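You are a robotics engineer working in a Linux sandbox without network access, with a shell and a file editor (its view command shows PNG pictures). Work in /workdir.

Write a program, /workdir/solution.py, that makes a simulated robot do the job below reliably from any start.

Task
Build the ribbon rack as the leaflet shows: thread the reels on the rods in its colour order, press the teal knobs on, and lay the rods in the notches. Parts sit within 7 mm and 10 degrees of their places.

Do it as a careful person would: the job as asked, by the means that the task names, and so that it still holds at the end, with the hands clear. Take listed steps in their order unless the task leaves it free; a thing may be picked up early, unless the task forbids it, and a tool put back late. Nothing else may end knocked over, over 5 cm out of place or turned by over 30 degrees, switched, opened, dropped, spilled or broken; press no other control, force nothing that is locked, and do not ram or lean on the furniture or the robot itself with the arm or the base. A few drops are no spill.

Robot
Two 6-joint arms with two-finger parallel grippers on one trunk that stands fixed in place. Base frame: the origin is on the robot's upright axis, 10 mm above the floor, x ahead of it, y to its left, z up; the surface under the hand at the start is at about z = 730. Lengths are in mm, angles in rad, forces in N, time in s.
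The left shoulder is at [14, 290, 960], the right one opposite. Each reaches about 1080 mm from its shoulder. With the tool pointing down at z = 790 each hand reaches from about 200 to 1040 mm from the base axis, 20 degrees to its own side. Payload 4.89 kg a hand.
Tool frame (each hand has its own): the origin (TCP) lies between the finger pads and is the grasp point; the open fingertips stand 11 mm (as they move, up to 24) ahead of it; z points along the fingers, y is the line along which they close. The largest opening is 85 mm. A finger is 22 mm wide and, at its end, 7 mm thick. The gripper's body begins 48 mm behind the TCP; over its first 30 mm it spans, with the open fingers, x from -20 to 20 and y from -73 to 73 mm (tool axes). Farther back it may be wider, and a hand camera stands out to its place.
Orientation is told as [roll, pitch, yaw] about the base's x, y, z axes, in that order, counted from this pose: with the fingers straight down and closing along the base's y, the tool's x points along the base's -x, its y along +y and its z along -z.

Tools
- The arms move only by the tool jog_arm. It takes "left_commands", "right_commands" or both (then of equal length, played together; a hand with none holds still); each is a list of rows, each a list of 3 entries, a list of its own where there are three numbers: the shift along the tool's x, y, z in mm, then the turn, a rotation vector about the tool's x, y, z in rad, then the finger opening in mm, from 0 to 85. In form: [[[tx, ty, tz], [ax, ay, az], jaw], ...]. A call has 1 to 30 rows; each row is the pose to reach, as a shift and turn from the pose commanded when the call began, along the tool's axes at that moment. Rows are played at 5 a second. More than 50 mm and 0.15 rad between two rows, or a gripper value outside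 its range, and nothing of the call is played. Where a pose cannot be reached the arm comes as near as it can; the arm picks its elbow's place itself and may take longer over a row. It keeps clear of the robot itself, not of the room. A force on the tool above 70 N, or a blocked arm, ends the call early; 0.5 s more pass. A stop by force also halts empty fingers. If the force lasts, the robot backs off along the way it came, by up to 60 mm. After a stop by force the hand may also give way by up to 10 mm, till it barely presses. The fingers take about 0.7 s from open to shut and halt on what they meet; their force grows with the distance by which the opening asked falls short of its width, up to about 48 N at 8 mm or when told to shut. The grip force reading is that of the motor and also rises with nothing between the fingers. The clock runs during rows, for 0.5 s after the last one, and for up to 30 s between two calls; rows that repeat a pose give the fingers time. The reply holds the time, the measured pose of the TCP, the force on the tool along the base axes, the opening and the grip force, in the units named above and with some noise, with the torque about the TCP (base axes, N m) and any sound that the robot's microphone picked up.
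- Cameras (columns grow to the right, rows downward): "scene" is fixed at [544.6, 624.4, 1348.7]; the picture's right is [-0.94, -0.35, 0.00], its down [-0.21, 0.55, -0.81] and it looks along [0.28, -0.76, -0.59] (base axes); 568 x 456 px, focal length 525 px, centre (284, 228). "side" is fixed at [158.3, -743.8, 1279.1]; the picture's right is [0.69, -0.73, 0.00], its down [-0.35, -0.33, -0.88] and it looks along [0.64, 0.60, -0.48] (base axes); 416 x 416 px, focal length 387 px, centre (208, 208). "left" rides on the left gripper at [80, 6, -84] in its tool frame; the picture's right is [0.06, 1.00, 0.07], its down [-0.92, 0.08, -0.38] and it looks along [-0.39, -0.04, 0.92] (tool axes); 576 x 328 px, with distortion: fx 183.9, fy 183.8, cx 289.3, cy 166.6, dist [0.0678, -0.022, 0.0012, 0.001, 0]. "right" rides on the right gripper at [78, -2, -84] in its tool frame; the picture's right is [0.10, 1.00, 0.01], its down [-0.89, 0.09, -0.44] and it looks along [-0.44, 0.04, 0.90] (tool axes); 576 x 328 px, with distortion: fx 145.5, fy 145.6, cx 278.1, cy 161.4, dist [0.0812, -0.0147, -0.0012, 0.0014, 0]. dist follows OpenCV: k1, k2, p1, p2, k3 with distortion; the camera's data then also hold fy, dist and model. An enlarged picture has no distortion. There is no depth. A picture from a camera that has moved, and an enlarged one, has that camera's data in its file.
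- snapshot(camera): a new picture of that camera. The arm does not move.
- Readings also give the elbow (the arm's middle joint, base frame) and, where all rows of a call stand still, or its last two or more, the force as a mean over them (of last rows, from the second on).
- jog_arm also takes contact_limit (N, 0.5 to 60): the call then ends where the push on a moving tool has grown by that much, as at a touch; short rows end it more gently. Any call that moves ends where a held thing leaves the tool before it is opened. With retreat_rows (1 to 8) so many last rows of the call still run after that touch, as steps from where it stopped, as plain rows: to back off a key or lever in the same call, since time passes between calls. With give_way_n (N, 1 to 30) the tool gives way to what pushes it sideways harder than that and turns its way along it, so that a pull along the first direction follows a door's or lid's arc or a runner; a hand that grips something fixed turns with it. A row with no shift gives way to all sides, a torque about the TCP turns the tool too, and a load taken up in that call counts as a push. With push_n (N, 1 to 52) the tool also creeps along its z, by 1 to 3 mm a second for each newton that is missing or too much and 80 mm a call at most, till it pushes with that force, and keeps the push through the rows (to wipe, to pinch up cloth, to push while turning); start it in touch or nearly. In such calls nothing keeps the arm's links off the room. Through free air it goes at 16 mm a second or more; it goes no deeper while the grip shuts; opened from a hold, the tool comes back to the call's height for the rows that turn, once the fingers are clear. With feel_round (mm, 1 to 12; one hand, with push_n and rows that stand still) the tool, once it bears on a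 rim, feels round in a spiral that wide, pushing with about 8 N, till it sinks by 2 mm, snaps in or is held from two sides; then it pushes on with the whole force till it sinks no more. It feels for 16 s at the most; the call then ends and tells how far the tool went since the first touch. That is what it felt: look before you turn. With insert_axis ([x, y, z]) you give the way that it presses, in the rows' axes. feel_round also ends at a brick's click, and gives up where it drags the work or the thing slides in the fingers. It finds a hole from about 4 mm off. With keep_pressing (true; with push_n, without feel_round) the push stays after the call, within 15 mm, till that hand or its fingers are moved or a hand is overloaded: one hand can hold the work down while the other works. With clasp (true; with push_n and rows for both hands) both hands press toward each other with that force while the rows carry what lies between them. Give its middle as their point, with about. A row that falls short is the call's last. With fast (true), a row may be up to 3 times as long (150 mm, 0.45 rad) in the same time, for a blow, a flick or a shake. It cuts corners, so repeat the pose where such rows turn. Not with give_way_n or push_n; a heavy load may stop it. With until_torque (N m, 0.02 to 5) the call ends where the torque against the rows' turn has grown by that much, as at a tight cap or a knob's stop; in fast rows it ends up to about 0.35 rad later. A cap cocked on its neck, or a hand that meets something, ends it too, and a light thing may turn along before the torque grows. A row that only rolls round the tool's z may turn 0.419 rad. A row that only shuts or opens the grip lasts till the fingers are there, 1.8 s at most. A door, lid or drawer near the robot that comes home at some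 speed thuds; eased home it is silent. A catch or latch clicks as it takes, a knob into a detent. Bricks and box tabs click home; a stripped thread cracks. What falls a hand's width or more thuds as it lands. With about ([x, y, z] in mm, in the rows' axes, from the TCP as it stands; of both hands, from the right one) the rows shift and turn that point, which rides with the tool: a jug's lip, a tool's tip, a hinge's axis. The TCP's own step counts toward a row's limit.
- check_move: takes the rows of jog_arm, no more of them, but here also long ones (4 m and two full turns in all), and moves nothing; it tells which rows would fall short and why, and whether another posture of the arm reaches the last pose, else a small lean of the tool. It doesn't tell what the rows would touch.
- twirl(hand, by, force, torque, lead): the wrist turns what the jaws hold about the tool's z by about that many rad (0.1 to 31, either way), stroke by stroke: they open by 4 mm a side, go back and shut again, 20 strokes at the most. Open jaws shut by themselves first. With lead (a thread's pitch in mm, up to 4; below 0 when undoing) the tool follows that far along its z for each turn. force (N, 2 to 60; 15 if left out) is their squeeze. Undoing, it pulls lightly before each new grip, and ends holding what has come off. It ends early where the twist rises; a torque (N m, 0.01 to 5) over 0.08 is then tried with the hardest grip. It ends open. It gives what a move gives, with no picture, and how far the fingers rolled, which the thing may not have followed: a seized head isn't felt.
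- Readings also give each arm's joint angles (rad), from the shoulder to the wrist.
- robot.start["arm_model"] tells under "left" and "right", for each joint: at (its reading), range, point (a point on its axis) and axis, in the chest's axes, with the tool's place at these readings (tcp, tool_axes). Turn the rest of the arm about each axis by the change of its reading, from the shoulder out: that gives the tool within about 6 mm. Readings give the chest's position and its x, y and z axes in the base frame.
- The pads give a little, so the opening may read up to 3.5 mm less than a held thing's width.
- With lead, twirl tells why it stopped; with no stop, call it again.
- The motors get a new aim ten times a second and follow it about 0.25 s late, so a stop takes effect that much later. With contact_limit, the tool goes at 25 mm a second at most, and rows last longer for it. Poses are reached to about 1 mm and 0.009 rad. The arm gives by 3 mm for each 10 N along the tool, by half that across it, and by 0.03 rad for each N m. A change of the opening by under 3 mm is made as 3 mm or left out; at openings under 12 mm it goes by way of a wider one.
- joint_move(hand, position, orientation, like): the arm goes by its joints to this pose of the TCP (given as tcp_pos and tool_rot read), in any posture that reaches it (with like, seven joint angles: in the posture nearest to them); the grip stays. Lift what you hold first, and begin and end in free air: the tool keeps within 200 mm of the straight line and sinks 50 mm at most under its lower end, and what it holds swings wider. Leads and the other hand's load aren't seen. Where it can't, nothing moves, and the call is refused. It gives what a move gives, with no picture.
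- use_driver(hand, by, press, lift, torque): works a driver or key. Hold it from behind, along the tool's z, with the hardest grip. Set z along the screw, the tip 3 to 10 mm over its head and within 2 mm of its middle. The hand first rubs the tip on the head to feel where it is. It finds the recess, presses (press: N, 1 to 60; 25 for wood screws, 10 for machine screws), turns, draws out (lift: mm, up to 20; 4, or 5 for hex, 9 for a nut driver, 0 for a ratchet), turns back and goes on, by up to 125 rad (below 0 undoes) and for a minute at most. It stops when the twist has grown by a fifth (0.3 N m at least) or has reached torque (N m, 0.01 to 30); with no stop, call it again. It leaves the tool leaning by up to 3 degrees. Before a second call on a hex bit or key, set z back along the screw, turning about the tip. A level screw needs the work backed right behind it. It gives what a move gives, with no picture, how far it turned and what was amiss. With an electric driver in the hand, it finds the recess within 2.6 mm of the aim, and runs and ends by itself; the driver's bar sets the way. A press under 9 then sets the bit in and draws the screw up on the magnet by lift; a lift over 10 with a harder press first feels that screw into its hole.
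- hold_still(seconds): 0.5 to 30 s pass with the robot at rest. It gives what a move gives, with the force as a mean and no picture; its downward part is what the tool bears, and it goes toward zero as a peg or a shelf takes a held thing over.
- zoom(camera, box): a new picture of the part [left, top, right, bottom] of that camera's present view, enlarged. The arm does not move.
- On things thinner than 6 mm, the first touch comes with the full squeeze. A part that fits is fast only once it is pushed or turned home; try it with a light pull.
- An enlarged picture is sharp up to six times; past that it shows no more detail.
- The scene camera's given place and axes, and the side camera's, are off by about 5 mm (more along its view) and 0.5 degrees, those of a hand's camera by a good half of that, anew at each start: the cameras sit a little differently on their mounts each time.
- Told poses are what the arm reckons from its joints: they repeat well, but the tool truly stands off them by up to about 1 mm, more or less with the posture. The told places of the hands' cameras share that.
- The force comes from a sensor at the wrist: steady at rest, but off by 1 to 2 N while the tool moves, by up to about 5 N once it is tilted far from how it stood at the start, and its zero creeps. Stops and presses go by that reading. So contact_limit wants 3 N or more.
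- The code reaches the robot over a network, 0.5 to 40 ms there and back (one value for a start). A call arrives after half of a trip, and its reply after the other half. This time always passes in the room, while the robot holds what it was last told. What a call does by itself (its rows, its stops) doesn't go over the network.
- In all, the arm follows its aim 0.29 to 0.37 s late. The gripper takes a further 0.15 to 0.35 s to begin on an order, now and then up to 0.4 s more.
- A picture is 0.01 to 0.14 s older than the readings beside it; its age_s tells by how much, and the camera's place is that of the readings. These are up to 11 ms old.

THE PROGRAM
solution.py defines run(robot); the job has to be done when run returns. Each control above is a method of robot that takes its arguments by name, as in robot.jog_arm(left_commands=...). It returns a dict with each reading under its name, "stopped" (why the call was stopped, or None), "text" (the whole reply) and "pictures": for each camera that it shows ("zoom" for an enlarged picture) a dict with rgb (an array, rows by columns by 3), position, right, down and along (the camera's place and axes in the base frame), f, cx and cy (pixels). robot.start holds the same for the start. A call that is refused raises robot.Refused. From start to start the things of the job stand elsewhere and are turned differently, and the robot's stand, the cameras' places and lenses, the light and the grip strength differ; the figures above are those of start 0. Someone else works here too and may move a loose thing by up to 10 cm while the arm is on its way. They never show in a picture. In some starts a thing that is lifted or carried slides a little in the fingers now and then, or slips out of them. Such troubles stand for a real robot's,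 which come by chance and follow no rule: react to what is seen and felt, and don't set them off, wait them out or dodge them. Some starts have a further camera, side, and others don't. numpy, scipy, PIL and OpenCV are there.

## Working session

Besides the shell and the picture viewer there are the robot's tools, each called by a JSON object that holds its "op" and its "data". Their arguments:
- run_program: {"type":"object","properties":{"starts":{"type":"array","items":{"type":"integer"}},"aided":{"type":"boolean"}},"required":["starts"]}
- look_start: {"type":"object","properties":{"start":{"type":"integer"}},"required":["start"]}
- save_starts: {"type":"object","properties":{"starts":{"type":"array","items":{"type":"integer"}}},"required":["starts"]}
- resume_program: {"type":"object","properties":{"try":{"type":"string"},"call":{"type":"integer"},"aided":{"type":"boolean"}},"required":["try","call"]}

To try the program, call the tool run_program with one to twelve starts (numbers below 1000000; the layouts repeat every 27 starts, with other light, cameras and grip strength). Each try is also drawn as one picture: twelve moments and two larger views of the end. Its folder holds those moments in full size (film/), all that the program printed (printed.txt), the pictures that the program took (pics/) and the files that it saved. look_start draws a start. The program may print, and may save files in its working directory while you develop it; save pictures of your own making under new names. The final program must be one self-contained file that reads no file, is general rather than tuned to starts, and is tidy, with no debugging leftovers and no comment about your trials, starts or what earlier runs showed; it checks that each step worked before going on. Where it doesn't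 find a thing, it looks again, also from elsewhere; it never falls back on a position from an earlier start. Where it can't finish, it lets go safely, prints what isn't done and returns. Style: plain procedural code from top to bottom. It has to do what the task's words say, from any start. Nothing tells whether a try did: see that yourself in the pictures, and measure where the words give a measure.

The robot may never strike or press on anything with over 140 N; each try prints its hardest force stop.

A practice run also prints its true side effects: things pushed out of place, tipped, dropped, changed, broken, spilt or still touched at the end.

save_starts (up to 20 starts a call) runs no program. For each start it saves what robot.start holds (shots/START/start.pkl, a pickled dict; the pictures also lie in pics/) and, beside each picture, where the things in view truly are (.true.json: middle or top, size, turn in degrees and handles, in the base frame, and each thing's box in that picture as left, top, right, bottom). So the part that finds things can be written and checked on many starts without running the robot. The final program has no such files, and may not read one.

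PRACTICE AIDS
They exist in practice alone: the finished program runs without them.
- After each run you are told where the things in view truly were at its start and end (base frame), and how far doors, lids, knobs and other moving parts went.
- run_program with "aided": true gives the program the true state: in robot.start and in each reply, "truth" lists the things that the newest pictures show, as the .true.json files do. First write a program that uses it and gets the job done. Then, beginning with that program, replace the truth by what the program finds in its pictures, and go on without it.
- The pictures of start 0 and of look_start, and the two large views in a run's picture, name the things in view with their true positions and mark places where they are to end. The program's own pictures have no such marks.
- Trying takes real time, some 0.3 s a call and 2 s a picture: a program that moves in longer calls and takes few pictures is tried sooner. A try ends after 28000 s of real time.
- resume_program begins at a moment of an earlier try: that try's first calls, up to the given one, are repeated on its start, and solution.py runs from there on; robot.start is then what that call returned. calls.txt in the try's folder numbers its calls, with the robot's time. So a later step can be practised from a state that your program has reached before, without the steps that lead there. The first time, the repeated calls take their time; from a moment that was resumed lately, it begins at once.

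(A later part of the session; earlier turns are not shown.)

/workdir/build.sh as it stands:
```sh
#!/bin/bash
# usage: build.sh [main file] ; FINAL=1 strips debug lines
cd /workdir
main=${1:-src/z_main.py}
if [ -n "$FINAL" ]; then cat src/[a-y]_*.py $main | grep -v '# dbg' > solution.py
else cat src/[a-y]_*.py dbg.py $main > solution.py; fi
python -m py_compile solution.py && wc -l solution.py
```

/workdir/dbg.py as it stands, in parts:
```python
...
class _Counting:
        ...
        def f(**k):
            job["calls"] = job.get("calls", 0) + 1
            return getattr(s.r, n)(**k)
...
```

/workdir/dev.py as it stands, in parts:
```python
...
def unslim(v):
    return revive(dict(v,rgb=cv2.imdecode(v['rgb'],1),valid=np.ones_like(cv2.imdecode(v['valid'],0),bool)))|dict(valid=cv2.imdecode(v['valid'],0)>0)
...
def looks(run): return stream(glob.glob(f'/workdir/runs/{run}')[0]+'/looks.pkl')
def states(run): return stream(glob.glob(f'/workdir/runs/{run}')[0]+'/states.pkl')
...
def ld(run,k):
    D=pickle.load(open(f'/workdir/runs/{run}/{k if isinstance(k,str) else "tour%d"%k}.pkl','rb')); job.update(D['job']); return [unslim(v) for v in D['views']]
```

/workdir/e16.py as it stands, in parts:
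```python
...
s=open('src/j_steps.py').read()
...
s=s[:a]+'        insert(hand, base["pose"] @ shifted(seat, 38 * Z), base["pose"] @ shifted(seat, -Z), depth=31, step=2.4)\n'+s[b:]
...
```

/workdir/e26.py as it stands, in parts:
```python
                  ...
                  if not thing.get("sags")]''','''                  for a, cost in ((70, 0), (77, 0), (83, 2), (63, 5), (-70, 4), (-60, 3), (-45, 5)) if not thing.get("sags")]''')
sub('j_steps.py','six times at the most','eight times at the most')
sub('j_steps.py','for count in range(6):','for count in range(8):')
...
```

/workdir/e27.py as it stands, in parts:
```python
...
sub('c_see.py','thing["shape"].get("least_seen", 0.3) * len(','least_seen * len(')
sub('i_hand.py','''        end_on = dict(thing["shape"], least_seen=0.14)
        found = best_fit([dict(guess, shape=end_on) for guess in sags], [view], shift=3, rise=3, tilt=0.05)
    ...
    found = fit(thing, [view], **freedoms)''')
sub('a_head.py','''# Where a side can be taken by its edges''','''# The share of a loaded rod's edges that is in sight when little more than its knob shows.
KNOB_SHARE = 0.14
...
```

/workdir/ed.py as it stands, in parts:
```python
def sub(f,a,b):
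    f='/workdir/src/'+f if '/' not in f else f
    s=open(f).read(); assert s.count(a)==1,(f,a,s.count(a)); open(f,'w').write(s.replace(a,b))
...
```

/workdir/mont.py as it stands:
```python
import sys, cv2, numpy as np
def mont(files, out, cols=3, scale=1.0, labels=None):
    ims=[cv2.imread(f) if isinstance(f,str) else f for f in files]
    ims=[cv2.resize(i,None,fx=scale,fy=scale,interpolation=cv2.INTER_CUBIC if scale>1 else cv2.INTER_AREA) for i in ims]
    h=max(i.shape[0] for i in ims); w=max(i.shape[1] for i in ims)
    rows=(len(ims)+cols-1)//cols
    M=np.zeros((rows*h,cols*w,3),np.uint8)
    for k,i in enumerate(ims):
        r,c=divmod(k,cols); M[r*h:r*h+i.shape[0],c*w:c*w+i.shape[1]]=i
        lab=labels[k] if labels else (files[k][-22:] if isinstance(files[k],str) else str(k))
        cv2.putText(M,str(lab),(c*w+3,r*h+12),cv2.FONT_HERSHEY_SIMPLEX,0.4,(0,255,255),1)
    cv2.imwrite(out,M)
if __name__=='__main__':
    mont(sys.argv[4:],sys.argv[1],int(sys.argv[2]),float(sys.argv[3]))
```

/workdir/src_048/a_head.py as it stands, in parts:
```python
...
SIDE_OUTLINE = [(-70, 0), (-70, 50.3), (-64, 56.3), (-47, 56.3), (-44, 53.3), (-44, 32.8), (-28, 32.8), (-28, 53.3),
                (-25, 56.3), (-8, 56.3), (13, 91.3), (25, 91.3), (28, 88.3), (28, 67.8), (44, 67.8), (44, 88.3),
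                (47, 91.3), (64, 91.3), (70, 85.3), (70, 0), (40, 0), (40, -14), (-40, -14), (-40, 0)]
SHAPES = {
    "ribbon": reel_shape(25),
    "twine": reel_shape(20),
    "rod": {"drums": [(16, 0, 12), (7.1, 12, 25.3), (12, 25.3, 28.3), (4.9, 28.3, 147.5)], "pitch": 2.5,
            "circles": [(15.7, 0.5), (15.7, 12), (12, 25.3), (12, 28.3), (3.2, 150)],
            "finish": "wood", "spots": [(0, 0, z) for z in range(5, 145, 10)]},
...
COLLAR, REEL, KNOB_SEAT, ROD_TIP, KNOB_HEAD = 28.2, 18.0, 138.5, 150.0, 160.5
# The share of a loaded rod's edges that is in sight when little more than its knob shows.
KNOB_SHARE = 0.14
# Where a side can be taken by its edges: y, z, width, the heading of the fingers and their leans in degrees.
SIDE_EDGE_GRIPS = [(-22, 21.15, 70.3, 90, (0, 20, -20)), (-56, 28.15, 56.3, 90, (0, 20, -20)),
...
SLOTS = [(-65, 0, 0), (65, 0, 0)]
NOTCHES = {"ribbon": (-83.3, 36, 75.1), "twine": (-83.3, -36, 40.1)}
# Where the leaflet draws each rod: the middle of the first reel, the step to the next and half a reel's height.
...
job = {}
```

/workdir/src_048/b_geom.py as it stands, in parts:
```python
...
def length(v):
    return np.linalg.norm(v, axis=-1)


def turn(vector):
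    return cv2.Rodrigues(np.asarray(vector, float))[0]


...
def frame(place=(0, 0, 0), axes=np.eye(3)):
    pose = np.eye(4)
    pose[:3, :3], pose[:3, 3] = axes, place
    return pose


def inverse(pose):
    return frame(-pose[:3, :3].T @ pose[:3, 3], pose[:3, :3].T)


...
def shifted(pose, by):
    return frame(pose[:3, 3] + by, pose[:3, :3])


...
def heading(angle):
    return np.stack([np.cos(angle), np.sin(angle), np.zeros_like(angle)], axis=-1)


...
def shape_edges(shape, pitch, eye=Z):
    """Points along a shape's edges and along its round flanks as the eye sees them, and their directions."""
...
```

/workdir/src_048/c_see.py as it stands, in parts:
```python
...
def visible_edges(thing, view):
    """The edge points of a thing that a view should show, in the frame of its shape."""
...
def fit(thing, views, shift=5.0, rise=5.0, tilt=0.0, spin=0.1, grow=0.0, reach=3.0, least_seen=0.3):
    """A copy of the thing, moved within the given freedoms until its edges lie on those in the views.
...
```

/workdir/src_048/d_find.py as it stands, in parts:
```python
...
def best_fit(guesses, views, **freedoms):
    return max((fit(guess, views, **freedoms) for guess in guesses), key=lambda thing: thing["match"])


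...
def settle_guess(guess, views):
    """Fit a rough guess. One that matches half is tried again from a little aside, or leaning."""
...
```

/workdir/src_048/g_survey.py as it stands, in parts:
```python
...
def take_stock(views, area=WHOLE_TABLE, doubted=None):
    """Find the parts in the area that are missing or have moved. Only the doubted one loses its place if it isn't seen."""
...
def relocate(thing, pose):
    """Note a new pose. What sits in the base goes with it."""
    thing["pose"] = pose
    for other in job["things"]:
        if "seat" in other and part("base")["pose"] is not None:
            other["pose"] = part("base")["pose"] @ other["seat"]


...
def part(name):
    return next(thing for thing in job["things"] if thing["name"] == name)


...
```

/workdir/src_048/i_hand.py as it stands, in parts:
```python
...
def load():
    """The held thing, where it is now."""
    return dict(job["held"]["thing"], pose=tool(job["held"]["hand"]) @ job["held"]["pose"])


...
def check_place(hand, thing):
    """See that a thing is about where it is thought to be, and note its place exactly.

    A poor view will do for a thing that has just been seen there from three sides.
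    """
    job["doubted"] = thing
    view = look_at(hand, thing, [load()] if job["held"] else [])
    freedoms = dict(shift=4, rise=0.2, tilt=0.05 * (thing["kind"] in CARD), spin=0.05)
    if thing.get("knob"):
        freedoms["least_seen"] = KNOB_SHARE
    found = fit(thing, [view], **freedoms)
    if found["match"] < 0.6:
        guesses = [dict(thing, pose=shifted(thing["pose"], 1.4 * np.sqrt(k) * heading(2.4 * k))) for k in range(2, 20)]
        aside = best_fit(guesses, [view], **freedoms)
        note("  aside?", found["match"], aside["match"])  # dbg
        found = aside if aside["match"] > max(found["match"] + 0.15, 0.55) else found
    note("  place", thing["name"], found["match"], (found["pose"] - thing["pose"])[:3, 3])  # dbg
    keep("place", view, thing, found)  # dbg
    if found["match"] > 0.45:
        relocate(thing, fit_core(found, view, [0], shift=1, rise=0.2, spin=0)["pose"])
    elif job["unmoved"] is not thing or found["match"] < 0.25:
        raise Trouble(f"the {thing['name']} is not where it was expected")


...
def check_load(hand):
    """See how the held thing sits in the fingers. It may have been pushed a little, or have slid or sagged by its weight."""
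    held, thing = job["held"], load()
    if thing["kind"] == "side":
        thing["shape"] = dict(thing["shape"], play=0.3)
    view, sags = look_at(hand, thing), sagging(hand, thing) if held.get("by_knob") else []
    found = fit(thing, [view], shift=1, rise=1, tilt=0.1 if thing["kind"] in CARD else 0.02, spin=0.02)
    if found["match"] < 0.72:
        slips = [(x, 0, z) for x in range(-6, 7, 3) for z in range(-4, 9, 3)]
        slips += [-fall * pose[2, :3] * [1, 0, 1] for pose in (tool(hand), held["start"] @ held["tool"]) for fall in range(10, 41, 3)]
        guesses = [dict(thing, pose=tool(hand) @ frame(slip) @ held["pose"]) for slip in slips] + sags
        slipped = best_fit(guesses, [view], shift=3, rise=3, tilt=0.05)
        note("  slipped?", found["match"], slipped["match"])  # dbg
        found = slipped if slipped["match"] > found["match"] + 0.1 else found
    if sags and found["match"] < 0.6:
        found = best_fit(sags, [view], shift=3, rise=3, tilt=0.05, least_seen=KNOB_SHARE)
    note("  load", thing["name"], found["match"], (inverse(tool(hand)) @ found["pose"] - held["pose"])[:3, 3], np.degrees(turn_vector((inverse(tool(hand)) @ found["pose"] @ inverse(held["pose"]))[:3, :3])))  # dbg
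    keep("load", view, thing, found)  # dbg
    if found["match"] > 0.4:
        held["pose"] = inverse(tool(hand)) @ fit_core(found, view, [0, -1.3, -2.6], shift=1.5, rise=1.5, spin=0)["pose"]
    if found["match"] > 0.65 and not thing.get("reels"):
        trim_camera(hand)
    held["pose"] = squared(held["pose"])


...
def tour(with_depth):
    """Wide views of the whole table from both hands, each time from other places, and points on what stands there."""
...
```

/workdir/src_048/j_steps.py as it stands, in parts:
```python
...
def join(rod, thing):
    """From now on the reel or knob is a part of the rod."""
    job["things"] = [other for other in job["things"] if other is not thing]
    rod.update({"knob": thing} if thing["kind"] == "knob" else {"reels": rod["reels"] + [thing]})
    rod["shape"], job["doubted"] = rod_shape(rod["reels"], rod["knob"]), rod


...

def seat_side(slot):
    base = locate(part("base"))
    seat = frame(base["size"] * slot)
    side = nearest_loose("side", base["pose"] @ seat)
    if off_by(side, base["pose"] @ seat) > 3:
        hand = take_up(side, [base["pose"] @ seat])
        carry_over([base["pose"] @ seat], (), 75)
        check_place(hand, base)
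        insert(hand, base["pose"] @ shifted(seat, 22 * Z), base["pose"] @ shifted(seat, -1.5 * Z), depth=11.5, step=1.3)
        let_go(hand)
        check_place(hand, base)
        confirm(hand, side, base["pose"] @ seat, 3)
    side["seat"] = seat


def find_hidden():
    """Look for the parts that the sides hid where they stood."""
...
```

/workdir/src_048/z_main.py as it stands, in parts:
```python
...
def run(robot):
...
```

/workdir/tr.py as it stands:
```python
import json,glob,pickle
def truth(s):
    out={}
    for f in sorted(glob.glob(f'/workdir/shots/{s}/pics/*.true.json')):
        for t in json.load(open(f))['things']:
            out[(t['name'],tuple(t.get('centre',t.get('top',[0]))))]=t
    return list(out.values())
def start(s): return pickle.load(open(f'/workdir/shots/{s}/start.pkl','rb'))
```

```bash
cd /workdir && nproc && cat > t52.py <<'EOF'
from dev import *
import multiprocessing as mp
def rack(base,mode):
    if mode=='old': return base,0.3
    if mode=='full': loops=[np.add(loop,slot) for slot in SLOTS for loop in SHAPES['side']['loops']]
    if mode=='top':
        top=SIDE_OUTLINE[1:19]
        loops=[[(x,y,z) for y,z in top+top[::-1]] for x in (-69,-61,61,69)]
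    sh=dict(base['shape'],loops=base['shape']['loops']+loops,play=0.3)
    return dict(base,shape=sh),90/len(shape_edges(sh,4)[0])
def check(thing,view,ls):
    fr=dict(shift=4,rise=0.2,tilt=0,spin=0.05,least_seen=ls)
    found=fit(thing,[view],**fr)
    if found['match']<0.6:
        guesses=[dict(thing,pose=shifted(thing['pose'],1.4*np.sqrt(k)*heading(2.4*k))) for k in range(2,20)]
        aside=best_fit(guesses,[view],**fr)
        found=aside if aside['match']>max(found['match']+0.15,0.55) else found
    return found
def one(run):
    out=[]
    S=states(run); t0=[s['reading']['time'] for s in S if s['left']<=2]
    if not t0: return out
    for l in looks(run):
        if l['thing']['name']=='base' and l['time']>t0[0]:
            job.update([s for s in S if s['reading']['time']<=l['time']][-1])
            v=unslim(l['view']); v['others']=l['view']['others']
            row=f"{run[:3]}_{run[9:]:4s} {l['time']:6.1f} left{job['left']} "
            for mode in ('old','full','top'):
                th,ls=rack(l['thing'],mode); f=check(th,v,ls); d=inverse(l['thing']['pose'])@f['pose']
                row+=f"| {f['match']:.2f} n{len(visible_edges(f,v)[0]):3d} {d[0,3]:5.1f} {d[1,3]:5.1f} {np.degrees(d[1,0]):5.1f} "
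            out.append(row)
            if len(out)>=5: break
    return out
if __name__=='__main__':
    runs=[r.split('/')[-1] for p in sys.argv[1:] for r in sorted(glob.glob('/workdir/runs/'+p))]
    with mp.Pool(4) as P:
        for o in P.imap(one,runs): print('\n'.join(o))
EOF
time python t52.py '049*' '047*' '045*'
```

```text
2
049_134   690.7 left2 | 0.88 n111   0.7  -0.1  -0.0 | 0.91 n419   0.9  -0.2  -0.0 | 0.95 n407   1.0  -0.1  -0.0 
049_134   702.0 left1 | 0.89 n114  -0.1   0.1   0.1 | 0.89 n482   0.2   0.1   0.0 | 0.95 n471   0.3   0.2  -0.0 
049_134   723.0 left1 | 0.44 n 41  -0.8   0.1   0.5 | 0.94 n205  -0.5  -0.3   0.2 | 0.95 n220  -0.5   0.2   0.2 
049_134   746.5 left1 | 0.58 n 94   2.1  -6.7  -0.6 | 0.94 n178   0.0   0.1   0.0 | 0.93 n206   0.0   0.4   0.2 
049_134   875.3 left1 | 0.41 n 38  -0.1   0.4   0.7 | 0.94 n181  -0.1   0.2   0.1 | 0.94 n205  -0.1   1.1   0.2 
049_53    740.2 left2 | 0.93 n148  -0.2  -0.2   0.0 | 0.88 n440   0.3  -0.1  -0.0 | 0.90 n430   0.4  -0.0  -0.0 
049_53    751.7 left1 | 0.88 n146  -0.4  -0.2   0.0 | 0.87 n514   0.4   0.1  -0.2 | 0.93 n509   0.5   0.2  -0.2 
049_53    773.6 left1 | 0.67 n 94   0.4  -7.6  -0.4 | 0.86 n238   1.2   0.3  -0.2 | 0.91 n234   1.2   0.8   0.1 
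049_53    840.8 left1 | 0.76 n 77   0.5  -4.7   0.9 | 0.89 n191   0.3  -0.3  -0.4 | 0.87 n215   0.3   0.7  -0.3 
049_53    876.9 left0 | 0.79 n100  -0.7   2.5  -1.6 | 0.70 n362  -0.2   2.5  -1.8 | 0.71 n363  -0.2   2.6  -1.7 
049_80    710.6 left2 | 0.94 n153  -0.2  -0.0   0.1 | 0.89 n467   0.2   0.0   0.0 | 0.91 n459   0.3   0.1  -0.1 
049_80    722.0 left1 | 0.88 n152   0.0  -0.1  -0.0 | 0.87 n530   0.6   0.0  -0.2 | 0.93 n513   0.7   0.1  -0.2 
049_80    744.0 left1 | 0.72 n103  -0.5  -7.5  -0.3 | 0.91 n217   0.3   0.6  -0.1 | 0.94 n243   0.4   0.7   0.0 
049_80    881.7 left1 | 0.39 n 42  -0.8   0.5  -0.3 | 0.91 n258  -0.2   0.2  -0.1 | 0.92 n267  -0.2  -0.0   0.1 
049_80    907.9 left1 | 0.80 n123  -0.6   0.4  -0.0 | 0.88 n356  -0.3   0.4  -0.1 | 0.93 n352  -0.3   0.4  -0.1 
047_118   837.7 left2 | 0.83 n104   0.2  -0.2  -0.0 | 0.88 n396   0.4   0.3   0.1 | 0.93 n390   0.4   0.3   0.1 
047_118   848.2 left1 | 0.83 n104  -0.4  -0.2   0.0 | 0.87 n476  -0.1   0.4   0.2 | 0.92 n468  -0.1   0.4   0.1 
047_118   947.3 left1 | 0.69 n 93  -0.5  -0.3   0.1 | 0.83 n307   0.0   0.4  -0.1 | 0.91 n288   0.1   0.2   0.1 
047_118   957.8 left0 | 0.68 n103   0.2  -0.1  -0.0 | 0.79 n363   0.8   0.3   0.3 | 0.88 n328   0.9   0.1   0.2 
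047_37    729.8 left2 | 0.91 n 93   0.1  -0.8  -0.1 | 0.90 n381   0.9  -0.3  -0.3 | 0.94 n391   1.0  -0.2  -0.4 
047_37    746.3 left1 | 0.90 n 86  -0.1  -0.2   0.2 | 0.86 n443   0.5   0.2   0.4 | 0.95 n446   0.6   0.2   0.3 
047_37    778.4 left1 | 0.71 n101   0.2   0.1   0.1 | 0.86 n319   0.8   0.5   0.0 | 0.89 n305   0.9   0.3   0.1 
047_37    789.0 left0 | 0.81 n102   0.0  -0.2   0.1 | 0.84 n349   0.6   0.5   0.0 | 0.91 n340   0.8   0.3  -0.0 
047_64    664.4 left2 | 0.88 n 85   0.4  -0.3  -0.1 | 0.94 n368   0.9  -0.3  -0.1 | 0.96 n381   1.0  -0.3  -0.1 
047_64    675.7 left1 | 0.90 n 86   0.1   0.0   0.0 | 0.89 n430   0.7  -0.0   0.1 | 0.96 n447   0.8   0.0   0.1 
047_64    706.7 left1 | 0.76 n102   0.2  -0.1   0.3 | 0.85 n307   0.5  -0.3   0.2 | 0.89 n298   0.6  -0.3   0.3 
047_64    717.1 left0 | 0.82 n100  -0.3  -0.2   0.0 | 0.85 n355   0.1  -0.1  -0.1 | 0.93 n341   0.2  -0.2  -0.0 
047_91    754.3 left2 | 0.89 n 81  -0.0   0.3  -0.2 | 0.90 n327   0.4   0.4  -0.0 | 0.92 n337   0.4   0.5  -0.1 
047_91    765.6 left1 | 0.85 n114   0.7  -0.1   0.1 | 0.89 n477   0.4  -0.1   0.2 | 0.96 n478   0.5  -0.0   0.1 
047_91    796.7 left1 | 0.72 n 85  -0.3   0.2  -0.2 | 0.86 n296  -0.2   0.2   0.1 | 0.90 n285   0.1   0.4  -0.1 
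047_91    807.0 left0 | 0.83 n117  -0.2  -0.2   0.1 | 0.85 n386   0.0  -0.1   0.2 | 0.95 n362   0.2  -0.1   0.1 
045_102   713.5 left2 | 0.86 n108   0.7  -0.3   0.0 | 0.89 n230   0.7  -0.1  -0.2 | 0.87 n219   0.5  -0.2  -0.0 
045_102   724.7 left1 | 0.89 n159  -0.2   0.0  -0.0 | 0.88 n437  -0.3   0.0  -0.1 | 0.89 n460  -0.3   0.0   0.0 
045_102   745.8 left1 | 0.89 n 97  -0.6   0.1   0.1 | 0.92 n285  -0.3   0.1  -0.2 | 0.93 n294  -0.2   0.2  -0.1 
045_102   756.1 left0 | 0.82 n113  -0.2   0.0  -0.0 | 0.90 n422   0.3   0.0  -0.2 | 0.93 n412   0.4   0.0  -0.2 
045_103   808.6 left2 | 0.86 n116   0.6  -0.5  -0.2 | 0.91 n434   0.7  -0.3  -0.1 | 0.95 n424   0.7  -0.3  -0.1 
045_103   818.9 left1 | 0.89 n109   0.1   0.2  -0.0 | 0.89 n472   0.1   0.2   0.1 | 0.95 n469   0.2   0.3   0.1 
045_103   845.8 left1 | 0.88 n128  -0.4  -0.0   0.4 | 0.92 n331  -0.2  -0.1   0.3 | 0.92 n313  -0.2  -0.1   0.3 
045_103   856.2 left0 | 0.80 n155   0.4  -0.1  -0.1 | 0.89 n438   0.6  -0.1  -0.2 | 0.93 n401   0.6  -0.1  -0.2 
045_104   718.1 left2 | 0.82 n146  -0.5  -0.7  -0.1 | 0.91 n408  -0.4  -0.5  -0.1 | 0.94 n410  -0.4  -0.6  -0.1 
045_104   730.9 left1 | 0.89 n172  -0.2   0.6  -0.1 | 0.90 n531  -0.1   0.7  -0.1 | 0.95 n510  -0.1   0.7  -0.1 
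045_104   755.0 left1 | 0.86 n137   1.0  -0.2   0.3 | 0.90 n351   1.1  -0.3   0.2 | 0.94 n306   1.2  -0.3   0.3 
045_104   765.5 left0 | 0.90 n118  -0.0   0.2  -0.0 | 0.89 n382   0.1   0.1  -0.2 | 0.93 n344   0.3   0.2  -0.1 
045_105   661.9 left2 | 0.93 n152  -0.1  -0.6   0.0 | 0.90 n453   0.3  -0.3  -0.3 | 0.90 n447   0.4  -0.3  -0.4 
045_105   673.1 left1 | 0.91 n150   0.1   0.3   0.0 | 0.83 n508   0.4   0.5  -0.3 | 0.87 n496   0.5   0.5  -0.4 
045_105   693.1 left1 | 0.88 n136   0.3  -0.1   0.1 | 0.83 n369   0.5  -0.1  -0.1 | 0.88 n331   0.5  -0.1   0.0 
045_105   714.0 left0 | 0.87 n123  -0.3   0.5   0.1 | 0.80 n380  -0.0   1.4  -0.1 | 0.91 n338   0.1   1.3  -0.1 
045_106   778.9 left2 | 0.86 n 79   0.1  -0.3  -0.0 | 0.88 n242   0.6  -0.3  -0.1 | 0.89 n237   0.7  -0.3   0.0 
045_106   789.2 left1 | 0.93 n113   0.1  -0.1  -0.2 | 0.88 n373   0.4  -0.2  -0.1 | 0.93 n384   0.5  -0.1  -0.0 
045_106   813.6 left1 | 0.91 n122  -0.4   0.9   0.2 | 0.86 n328  -0.2   0.6   0.2 | 0.86 n310   0.0   0.7   0.2 
045_106   823.9 left0 | 0.84 n122   0.1  -0.2  -0.0 | 0.85 n385   0.3  -0.3  -0.1 | 0.90 n354   0.6  -0.2   0.0 
045_107   703.0 left2 | 0.92 n145   0.2  -0.4  -0.0 | 0.91 n430   0.6  -0.4   0.3 | 0.91 n405   0.7  -0.3   0.3 
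045_107   713.5 left1 | 0.95 n173   0.0   0.0   0.0 | 0.91 n557   0.6   0.2   0.2 | 0.96 n539   0.7   0.3   0.1 
045_107   735.7 left1 | 0.88 n 85   0.4   0.2  -0.1 | 0.91 n262   0.8   0.3   0.2 | 0.95 n266   0.9   0.4   0.2 
045_107   746.2 left0 | 0.89 n111  -0.1  -0.0   0.0 | 0.93 n362   0.3   0.1   0.1 | 0.96 n382   0.3   0.2   0.3 
045_108   699.8 left2 | 0.85 n120  -0.2  -0.8   0.0 | 0.91 n422  -0.2  -0.8  -0.1 | 0.93 n425  -0.1  -0.7  -0.0 
045_108   709.9 left1 | 0.85 n104  -0.6   0.1   0.1 | 0.91 n473   0.1   0.1   0.1 | 0.94 n460   0.3   0.3  -0.0 
045_108   731.9 left1 | 0.89 n152  -0.4  -0.0   0.0 | 0.90 n393   0.2  -0.1   0.1 | 0.91 n376   0.5  -0.1   0.0 
045_108   742.3 left0 | 0.94 n149   0.0  -0.2  -0.1 | 0.90 n457   0.5  -0.1  -0.0 | 0.94 n409   0.9  -0.2  -0.0 
045_109   763.6 left2 | 0.85 n109  -0.4   0.1  -0.1 | 0.91 n416   1.2   0.4   0.1 | 0.93 n406   1.3   0.4   0.0 
045_109   773.8 left1 | 0.82 n133  -0.3   0.1   0.1 | 0.86 n492   1.3   0.4   0.3 | 0.93 n475   1.5   0.3   0.1 
045_109   797.6 left1 | 0.84 n140   1.3  -1.1   0.2 | 0.82 n361   1.5  -1.0   0.4 | 0.86 n316   1.8  -0.9   0.5 
045_109   818.9 left0 | 0.85 n122  -0.1  -0.3  -0.1 | 0.83 n392   0.2  -0.5  -0.4 | 0.88 n356   0.6  -0.5  -0.6 
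045_110   732.7 left2 | 0.90 n111   0.3   0.3  -0.2 | 0.93 n406   0.2   0.4  -0.2 | 0.96 n405   0.3   0.4  -0.1 
045_110   743.2 left1 | 0.90 n125  -0.4  -0.4   0.3 | 0.87 n497  -0.1  -0.2   0.2 | 0.93 n494   0.1  -0.1   0.1 
045_110   763.8 left1 | 0.88 n120   0.8   0.4  -0.1 | 0.80 n353   0.9   0.3   0.0 | 0.82 n323   1.1   0.4   0.1 
045_110   774.4 left0 | 0.89 n126   0.1  -0.3  -0.1 | 0.80 n397   0.2  -0.1  -0.1 | 0.90 n368   0.5  -0.0  -0.1 
045_111   672.4 left2 | 0.86 n167   0.1   0.1  -0.1 | 0.89 n458   0.4   0.2  -0.0 | 0.88 n444   0.5   0.2  -0.0 
045_111   683.8 left1 | 0.82 n178  -0.2   0.3   0.0 | 0.85 n567   0.1   0.3   0.1 | 0.89 n544   0.2   0.3   0.0 
045_111   707.8 left1 | 0.87 n133   0.2  -0.1   0.1 | 0.90 n348   0.3  -0.1   0.1 | 0.96 n310   0.5  -0.1   0.1 
045_111   718.1 left0 | 0.91 n122  -0.3   0.0   0.1 | 0.88 n390  -0.1   0.0   0.0 | 0.91 n352   0.0   0.0   0.0 
045_112   777.6 left2 | 0.89 n149  -0.4  -0.5  -0.1 | 0.89 n437   0.0  -0.2   0.0 | 0.91 n431   0.1  -0.2   0.1 
045_112   789.4 left1 | 0.90 n174   0.2   0.5  -0.0 | 0.85 n524   0.6   0.7   0.1 | 0.90 n504   0.7   0.8   0.1 
045_112   813.8 left1 | 0.76 n132   1.5  -1.5   0.2 | 0.76 n356   1.6  -1.4   0.5 | 0.74 n331   2.2  -1.5   0.7 
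045_112   824.3 left0 | 0.85 n125   0.1  -0.3  -0.0 | 0.79 n401   0.2  -0.2   0.1 | 0.88 n364   0.8  -0.2   0.3 
045_113   667.1 left2 | 0.87 n120  -0.8  -1.4  -0.1 | 0.91 n349  -0.8  -1.1   0.2 | 0.94 n375  -0.8  -1.2   0.2 
045_113   678.5 left1 | 0.88 n147  -0.4  -0.1  -0.1 | 0.88 n520  -0.3   0.2   0.3 | 0.92 n508  -0.4   0.2   0.3 
045_113   700.5 left1 | 0.88 n126   0.3   1.0   0.4 | 0.89 n323   0.4   1.1   0.4 | 0.92 n284   0.4   1.0   0.5 
045_113   720.6 left0 | 0.88 n121   0.3   0.6   0.2 | 0.86 n364   0.3   1.3   0.2 | 0.85 n339   0.4   1.1   0.2 
real	0m12.493s
user	0m21.968s
sys	0m2.049s
```

```bash
cd /workdir && cat > t53.py <<'EOF'
from t52 import *
def one(run):
    out=[]; rng=np.random.default_rng(1)
    S=states(run); t0=[s['reading']['time'] for s in S if s['left']<=2]
    n=0
    for l in looks(run):
        if t0 and l['thing']['name']=='base' and l['time']>t0[0] and n<4:
            n+=1
            job.update([s for s in S if s['reading']['time']<=l['time']][-1])
            v=unslim(l['view']); v['others']=l['view']['others']
            th,ls=rack(l['thing'],'full'); ref=check(th,v,ls)['pose']
            for r in (2.5,5,8,15,40):
                P=ref@frame(r*heading(rng.uniform(0,6.3)),turn(rng.normal()*0.004*r*Z))
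                w=dict(v,others=[dict(o,pose=P@o['seat']) if 'seat' in o else o for o in v['others']])
                for mode in ('old','full'):
                    th,ls=rack(dict(l['thing'],pose=P),mode); f=check(th,w,ls); d=length((f['pose']-ref)[:2,3])
                    out.append((r,mode,'lost' if f['match']<=0.45 else 'ok' if d<2 else 'WRONG',round(f['match'],2),round(d,1)))
    return out
if __name__=='__main__':
    from collections import Counter
    runs=[r.split('/')[-1] for p in sys.argv[1:] for r in sorted(glob.glob('/workdir/runs/'+p))]
    with mp.Pool(2) as P: R=sum(P.map(one,runs),[])
    for k,c in sorted(Counter(r[:3] for r in R).items()): print(k,c)
    print([(r[0],float(r[3]),float(r[4])) for r in R if r[1]=='full' and r[2]=='WRONG'])
    print(sorted(float(r[3]) for r in R if r[1]=='full' and r[2]=='ok')[:12])
EOF
time python t53.py '049*' '047*' '045*'
```

```text
(2.5, 'full', 'ok') 76
(2.5, 'old', 'WRONG') 8
(2.5, 'old', 'lost') 1
(2.5, 'old', 'ok') 67
(5, 'full', 'ok') 76
(5, 'old', 'WRONG') 5
(5, 'old', 'lost') 2
(5, 'old', 'ok') 69
(8, 'full', 'lost') 11
(8, 'full', 'ok') 65
(8, 'old', 'WRONG') 15
(8, 'old', 'lost') 16
(8, 'old', 'ok') 45
(15, 'full', 'lost') 76
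(15, 'old', 'WRONG') 16
(15, 'old', 'lost') 60
(40, 'full', 'lost') 76
(40, 'old', 'WRONG') 1
(40, 'old', 'lost') 75
[]
[0.62, 0.63, 0.64, 0.64, 0.69, 0.69, 0.7, 0.72, 0.72, 0.72, 0.73, 0.73]
real	3m19.794s
user	6m22.265s
sys	0m0.511s
```

```bash
cd /workdir && ls runs/049_start*/around* runs/04[1-7]_start*/around* | head -40; sed -n 55,94p src/g_survey.py; cat ed.py
```

```text
runs/041_start51/around1029.pkl
runs/041_start51/around1072.pkl
runs/041_start51/around462.pkl
runs/041_start51/around696.pkl
runs/041_start51/around812.pkl
runs/041_start51/around855.pkl
runs/041_start51/around922.pkl
runs/041_start51/around958.pkl
runs/041_start73/around288.pkl
runs/041_start96/around448.pkl
runs/041_start97/around326.pkl
runs/041_start97/around727.pkl
runs/041_start99/around696.pkl
runs/043_start51/around841.pkl
runs/044_start51/around838.pkl
runs/045_start102/around413.pkl
runs/045_start103/around131.pkl
runs/045_start103/around270.pkl
runs/045_start104/around553.pkl
runs/045_start106/around625.pkl
runs/045_start106/around721.pkl
runs/045_start109/around410.pkl
runs/045_start112/around501.pkl
runs/047_start118/around504.pkl
runs/047_start118/around570.pkl
runs/047_start118/around704.pkl
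runs/047_start118/around884.pkl
runs/047_start118/around916.pkl
runs/047_start91/around442.pkl
runs/049_start134/around739.pkl
runs/049_start134/around800.pkl
runs/049_start134/around891.pkl
runs/049_start53/around195.pkl
runs/049_start53/around833.pkl
runs/049_start80/around447.pkl
runs/049_start80/around805.pkl
runs/049_start80/around898.pkl
    reels = distinct([reel for kind in CARD for reel in search(new_thing(kind), views, floors, 9)], 0.5)
    for _ in range(2):
        reels = [fit(reel, nearest_views(reel, views), tilt=0.2, grow=0.05) for reel in reels]
        calibrate_finely(views, reels)
    job["scale"] = np.median([reel["size"][0] for reel in reels])
    floor = np.median([reel["pose"][2, 3] for reel in reels]) - 8.8 * job["scale"]
    base = fit(search(new_thing("base"), views, [floor - 8, floor], 4)[0], views, grow=0.05)
    if base["match"] < 0.55:
        raise Trouble("the base is not in sight")
    job.update(scale=base["size"][0], table=base["pose"][2, 3] - 18 * base["size"][0])
    note("kit", job["scale"] * 1000, job["table"], base["match"])  # dbg


def colour_gap(found, thing):
    """How far a find is from the colour of a reel, which may look pale in a strong light."""
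    if "colour" not in thing:
        return 0.0
    return min(length(found["tint"] - (1 - pale) * tint(COLOURS[thing["colour"]])) + pale / 4 for pale in (0, 0.2, 0.4, 0.6))


def find_alike(things, views, area):
    """Give poses to things of one shape: reels by their colours, the others by how well they match."""
    model, found = things[0], []
    floors = job["table"] + np.array([0] if model["kind"] in ("board", "leaflet") else [0, 8, 17])
    if model.get("knob"):
        floors = job["table"] + np.arange(0, 100, 9)
    for fallen in (False, True):
        if len(distinct(found, 0.7)) < len(things):
            for size in np.arange(0.91, 1.1, 0.045) if model["kind"] == "leaflet" else [job["scale"]]:
                tried = search(dict(model, size=np.full(3, size)), views, floors, len(things) + 5 + 5 * fallen, fallen, area)
                found += [other for other in tried if other["match"] > 0.66 * fallen
                          and floors[0] - 5 < outline_of(other)[:, 2].min() < floors[-1] + 15]
    found = distinct(found, 0.45 if model["kind"] in ("board", "leaflet") else 0.58)
    found = [other for other in found if not any(overlaps(other, known) for known in placed_things())]
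    costs = np.array([[3 * colour_gap(other, thing) ** 2 - other["match"] for thing in things] for other in found])
    for i, j in zip(*linear_sum_assignment(costs.reshape(len(found), len(things)))):
        if colour_gap(found[i], things[j]) < 0.3:
            things[j].update({key: found[i][key] for key in ("pose", "size", "match", "tint") if key in found[i]})


def sub(f,a,b):
    f='/workdir/src/'+f if '/' not in f else f
    s=open(f).read(); assert s.count(a)==1,(f,a,s.count(a)); open(f,'w').write(s.replace(a,b))
def redef(f,name,new):
    import re
    f='/workdir/src/'+f
    s=open(f).read(); m=re.search(r'^def %s\(.*?(?=\n\n\n|\n\Z)'%name,s,re.S|re.M); assert m,name
    if new: s=s[:m.start()]+new.strip('\n')+s[m.end():]
    else: s=s[:m.start()-3]+s[m.end():]
    open(f,'w').write(s)
```

```bash
cd /workdir && cat > t54.py <<'EOF'
from dev import *
import dev, copy
import multiprocessing as mp
dev.note=lambda *a:None
RACK=dict(SHAPES['base'],play=0.3,loops=SHAPES['base']['loops']+[np.add(loop,slot) for slot in SLOTS for loop in SHAPES['side']['loops']])
def one(a):
    run,k=a; out=[]
    views=ld(run,k); base=part('base')
    if not all('seat' in t for t in job['things'] if t['kind']=='side'): return []
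    ref=best_fit([dict(base,shape=RACK,pose=shifted(base['pose'],d*Y)) for d in (-7,0,7)],views,rise=0.2)
    things0=job['things']
    for d in ((0,0),(3,-8),(12,10),(-40,30),(20,70)):
        row=f"{run} {k} ref{ref['match']:.2f} {d} "
        for mode in ('old','rack'):
            job['things']=[dict(t) for t in things0]
            if job['held']: job['held']=dict(job['held'],thing=part(job['held']['thing']['name']))
            b=part('base')
            if mode=='rack': b['shape']=dict(RACK,outline=shape_edges(SHAPES['base'],6)[0])
            relocate(b,shifted(ref['pose'],[*d,0])); t=time.time()
            take_stock(views,np.add.outer(b['pose'][:2,3],(-170,170)),b)
            row+='| '+('lost' if b['pose'] is None else f"{length((b['pose']-ref['pose'])[:3,3]):4.1f}")+f" {time.time()-t:.0f}s "
        out.append(row)
    return out
if __name__=='__main__':
    A=[]
    for f in sorted(glob.glob('/workdir/runs/04[1-9]_start*/around*.pkl')):
        if pickle.load(open(f,'rb'))['name']=='base': A.append((f.split('/')[-2],f.split('/')[-1][:-4]))
    with mp.Pool(2) as P:
        for o in P.imap(one,A): print('\n'.join(o))
EOF
time python t54.py
```

```text
041_start51 around1029 ref0.31 (0, 0) | 34.1 2s | 34.2 6s 
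041_start51 around1029 ref0.31 (3, -8) | 34.1 2s | 34.2 5s 
041_start51 around1029 ref0.31 (12, 10) | 34.2 2s | 34.1 5s 
041_start51 around1029 ref0.31 (-40, 30) | lost 2s | 34.0 4s 
041_start51 around1029 ref0.31 (20, 70) | 34.1 2s | 34.1 5s 
041_start51 around812 ref0.42 (0, 0) |  6.0 0s |  6.4 1s 
041_start51 around812 ref0.42 (3, -8) | lost 2s | lost 4s 
041_start51 around812 ref0.42 (12, 10) | lost 2s |  7.0 5s 
041_start51 around812 ref0.42 (-40, 30) | lost 1s | lost 5s 
041_start51 around812 ref0.42 (20, 70) | lost 1s | lost 4s 
041_start51 around922 ref0.33 (0, 0) | lost 1s | 26.8 3s 
041_start51 around922 ref0.33 (3, -8) | lost 2s | 26.9 2s 
041_start51 around922 ref0.33 (12, 10) | lost 1s | lost 2s 
041_start51 around922 ref0.33 (-40, 30) | lost 2s | lost 3s 
041_start51 around922 ref0.33 (20, 70) | lost 1s | 26.8 2s 
049_start134 around739 ref0.70 (0, 0) |  0.1 0s |  0.1 0s 
049_start134 around739 ref0.70 (3, -8) |  3.6 0s |  1.2 1s 
049_start134 around739 ref0.70 (12, 10) | lost 3s |  0.2 3s 
049_start134 around739 ref0.70 (-40, 30) | lost 2s |  0.2 4s 
049_start134 around739 ref0.70 (20, 70) | lost 2s |  0.2 3s 
049_start134 around800 ref0.68 (0, 0) |  0.2 0s |  0.1 0s 
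049_start134 around800 ref0.68 (3, -8) | lost 3s | lost 4s 
049_start134 around800 ref0.68 (12, 10) | lost 2s |  0.2 3s 
049_start134 around800 ref0.68 (-40, 30) | lost 2s |  0.2 3s 
049_start134 around800 ref0.68 (20, 70) | lost 1s |  0.2 3s 
049_start134 around891 ref0.71 (0, 0) |  0.3 0s |  0.7 0s 
049_start134 around891 ref0.71 (3, -8) |  3.4 0s |  0.7 1s 
049_start134 around891 ref0.71 (12, 10) | lost 2s |  0.7 4s 
049_start134 around891 ref0.71 (-40, 30) | lost 2s |  0.5 4s 
049_start134 around891 ref0.71 (20, 70) | lost 2s |  0.6 3s 
049_start53 around833 ref0.51 (0, 0) |  1.4 0s |  1.6 0s 
049_start53 around833 ref0.51 (3, -8) | lost 2s |  1.6 3s 
049_start53 around833 ref0.51 (12, 10) | lost 2s | lost 3s 
049_start53 around833 ref0.51 (-40, 30) | lost 2s |  1.6 3s 
049_start53 around833 ref0.51 (20, 70) | lost 1s |  1.4 3s 
049_start80 around805 ref0.66 (0, 0) |  0.4 0s |  0.3 0s 
049_start80 around805 ref0.66 (3, -8) | lost 3s |  0.4 3s 
049_start80 around805 ref0.66 (12, 10) | lost 2s |  0.2 3s 
049_start80 around805 ref0.66 (-40, 30) | lost 2s |  0.3 4s 
049_start80 around805 ref0.66 (20, 70) | lost 2s |  0.2 3s 
049_start80 around898 ref0.67 (0, 0) |  0.5 0s |  0.3 0s 
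049_start80 around898 ref0.67 (3, -8) | lost 3s |  0.3 3s 
049_start80 around898 ref0.67 (12, 10) | lost 2s |  0.3 3s 
049_start80 around898 ref0.67 (-40, 30) | lost 2s |  0.4 4s 
049_start80 around898 ref0.67 (20, 70) | lost 2s |  0.4 3s 
real	1m52.196s
user	3m25.821s
sys	0m0.442s
```

```bash
cd /workdir && cat > e28.py <<'EOF'
from ed import *
sub('a_head.py','''# The share of a loaded rod's edges that is in sight when little more than its knob shows.
KNOB_SHARE = 0.14
''','''# The share of its edges that is in sight of a loaded rod seen from its end, or of the rack under both rods.
SMALL_SHARE = 0.14
''')
sub('a_head.py','''NOTCHES = {''','''RACK_EDGES = SHAPES["base"]["loops"] + [np.add(loop, slot) for slot in SLOTS for loop in SHAPES["side"]["loops"]]
NOTCHES = {''')
sub('i_hand.py','''    if thing.get("knob"):
        freedoms["least_seen"] = KNOB_SHARE''','''    if thing.get("knob") or thing.get("has_sides"):
        freedoms["least_seen"] = SMALL_SHARE''')
sub('i_hand.py','least_seen=KNOB_SHARE','least_seen=SMALL_SHARE')
sub('j_steps.py','''def seat_side(slot):
''','''def seat_side(slot):
    """Put a side into a slot. Once both are in, the base is known by their edges too, as the rods will hide its own."""
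''')
sub('j_steps.py','''    side["seat"] = seat
''','''    side["seat"] = seat
    if slot == SLOTS[-1]:
        base.update(has_sides=True, shape=dict(base["shape"], loops=RACK_EDGES, play=0.3))
''')
EOF
python e28.py && grep -n "KNOB_SHARE" src/*.py
cat > t55.py <<'EOF'
from dev import *
import dev
import multiprocessing as mp
dev.note=lambda *a:None
def one(a):
    run,k=a
    views=ld(run,k); base=part('base')
    if base['pose'] is None or not all('seat' in t for t in job['things'] if t['kind']=='side'): return ''
    row=f"{run} {k} {'outline' in base['shape']} "
    for b in (base,dict(base,shape=dict(base['shape'],loops=RACK_EDGES,play=0.3))):
        f=settle_guess(b,views); row+=f"| {f['match']:.2f} {(f['pose']-b['pose'])[:3,3]} "
    return row+'\n'
if __name__=='__main__':
    A=[(f.split('/')[-2],f.split('/')[-1][:-4]) for f in sorted(glob.glob('/workdir/runs/04[1-9]_start*/around*.pkl')+glob.glob('/workdir/runs/04[1-9]_start*/tour[2-9].pkl'))]
    with mp.Pool(2) as P:
        for o in P.imap(one,A): print(o,end='')
EOF
time python t55.py
```

```text
041_start51 around1029 True | 0.13 [-0.35  0.06 11.16] | 0.18 [-0.43  1.56  7.45] 
041_start51 around1072 True | 0.87 [1.1 1.4 0.6] | 0.74 [0.88 1.46 1.23] 
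041_start51 around462 True | 0.00 [0. 0. 0.] | 0.00 [0. 0. 0.] 
041_start51 around696 True | 0.00 [0. 0. 0.] | 0.00 [0. 0. 0.] 
041_start51 around812 True | 0.54 [1.4  3.62 1.77] | 0.54 [1.35 5.14 2.23] 
041_start51 around922 True | 0.14 [-0.57 -2.83 -3.32] | 0.17 [-0.11 -0.06  1.14] 
041_start73 around288 True | 0.88 [ 0.64 -0.04  0.64] | 0.94 [ 0.32 -0.39  0.56] 
041_start91 tour2 True | 0.93 [0.19 0.3  0.03] | 0.94 [ 0.2   0.24 -0.28] 
041_start96 around448 True | 0.93 [-0.38  0.2  -0.07] | 0.97 [-0.4   0.42 -0.26] 
041_start97 around326 True | 0.88 [-0.24  0.34  0.25] | 0.96 [-0.02  0.65 -0.33] 
041_start97 around727 True | 0.95 [-0.41 -0.46  0.22] | 0.96 [-0.39 -0.63 -0.18] 
041_start99 around696 True | 0.96 [-0.88 -0.16  0.59] | 0.91 [-0.81 -0.33 -0.06] 
043_start51 around841 True | 0.89 [1.8  3.06 2.34] | 0.91 [1.95 3.51 2.59] 
044_start51 around838 True | 0.91 [1.43 3.15 2.37] | 0.90 [1.66 3.6  2.37] 
045_start102 around413 True | 0.95 [0.45 0.71 0.03] | 0.97 [0.58 0.45 0.16] 
045_start103 around270 True | 0.38 [ 0.27 -0.9  -1.38] | 0.22 [ 0.7  -1.57 -2.43] 
045_start104 around553 True | 0.96 [ 0.19 -0.69 -0.88] | 0.97 [ 0.34 -0.76 -1.15] 
045_start106 around625 True | 0.93 [-0.17  0.12 -0.19] | 0.96 [-0.14  0.48 -0.56] 
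045_start106 around721 True | 0.38 [-0.48 -0.36 -0.43] | 0.33 [-0.27 -0.17 -0.62] 
045_start109 around410 True | 0.91 [ 0.99  0.77 -0.95] | 0.96 [ 0.78  0.52 -0.88] 
real	0m9.778s
user	0m18.322s
sys	0m0.716s
```

```bash
cd /workdir && ./build.sh
```

```text
1827 solution.py
```

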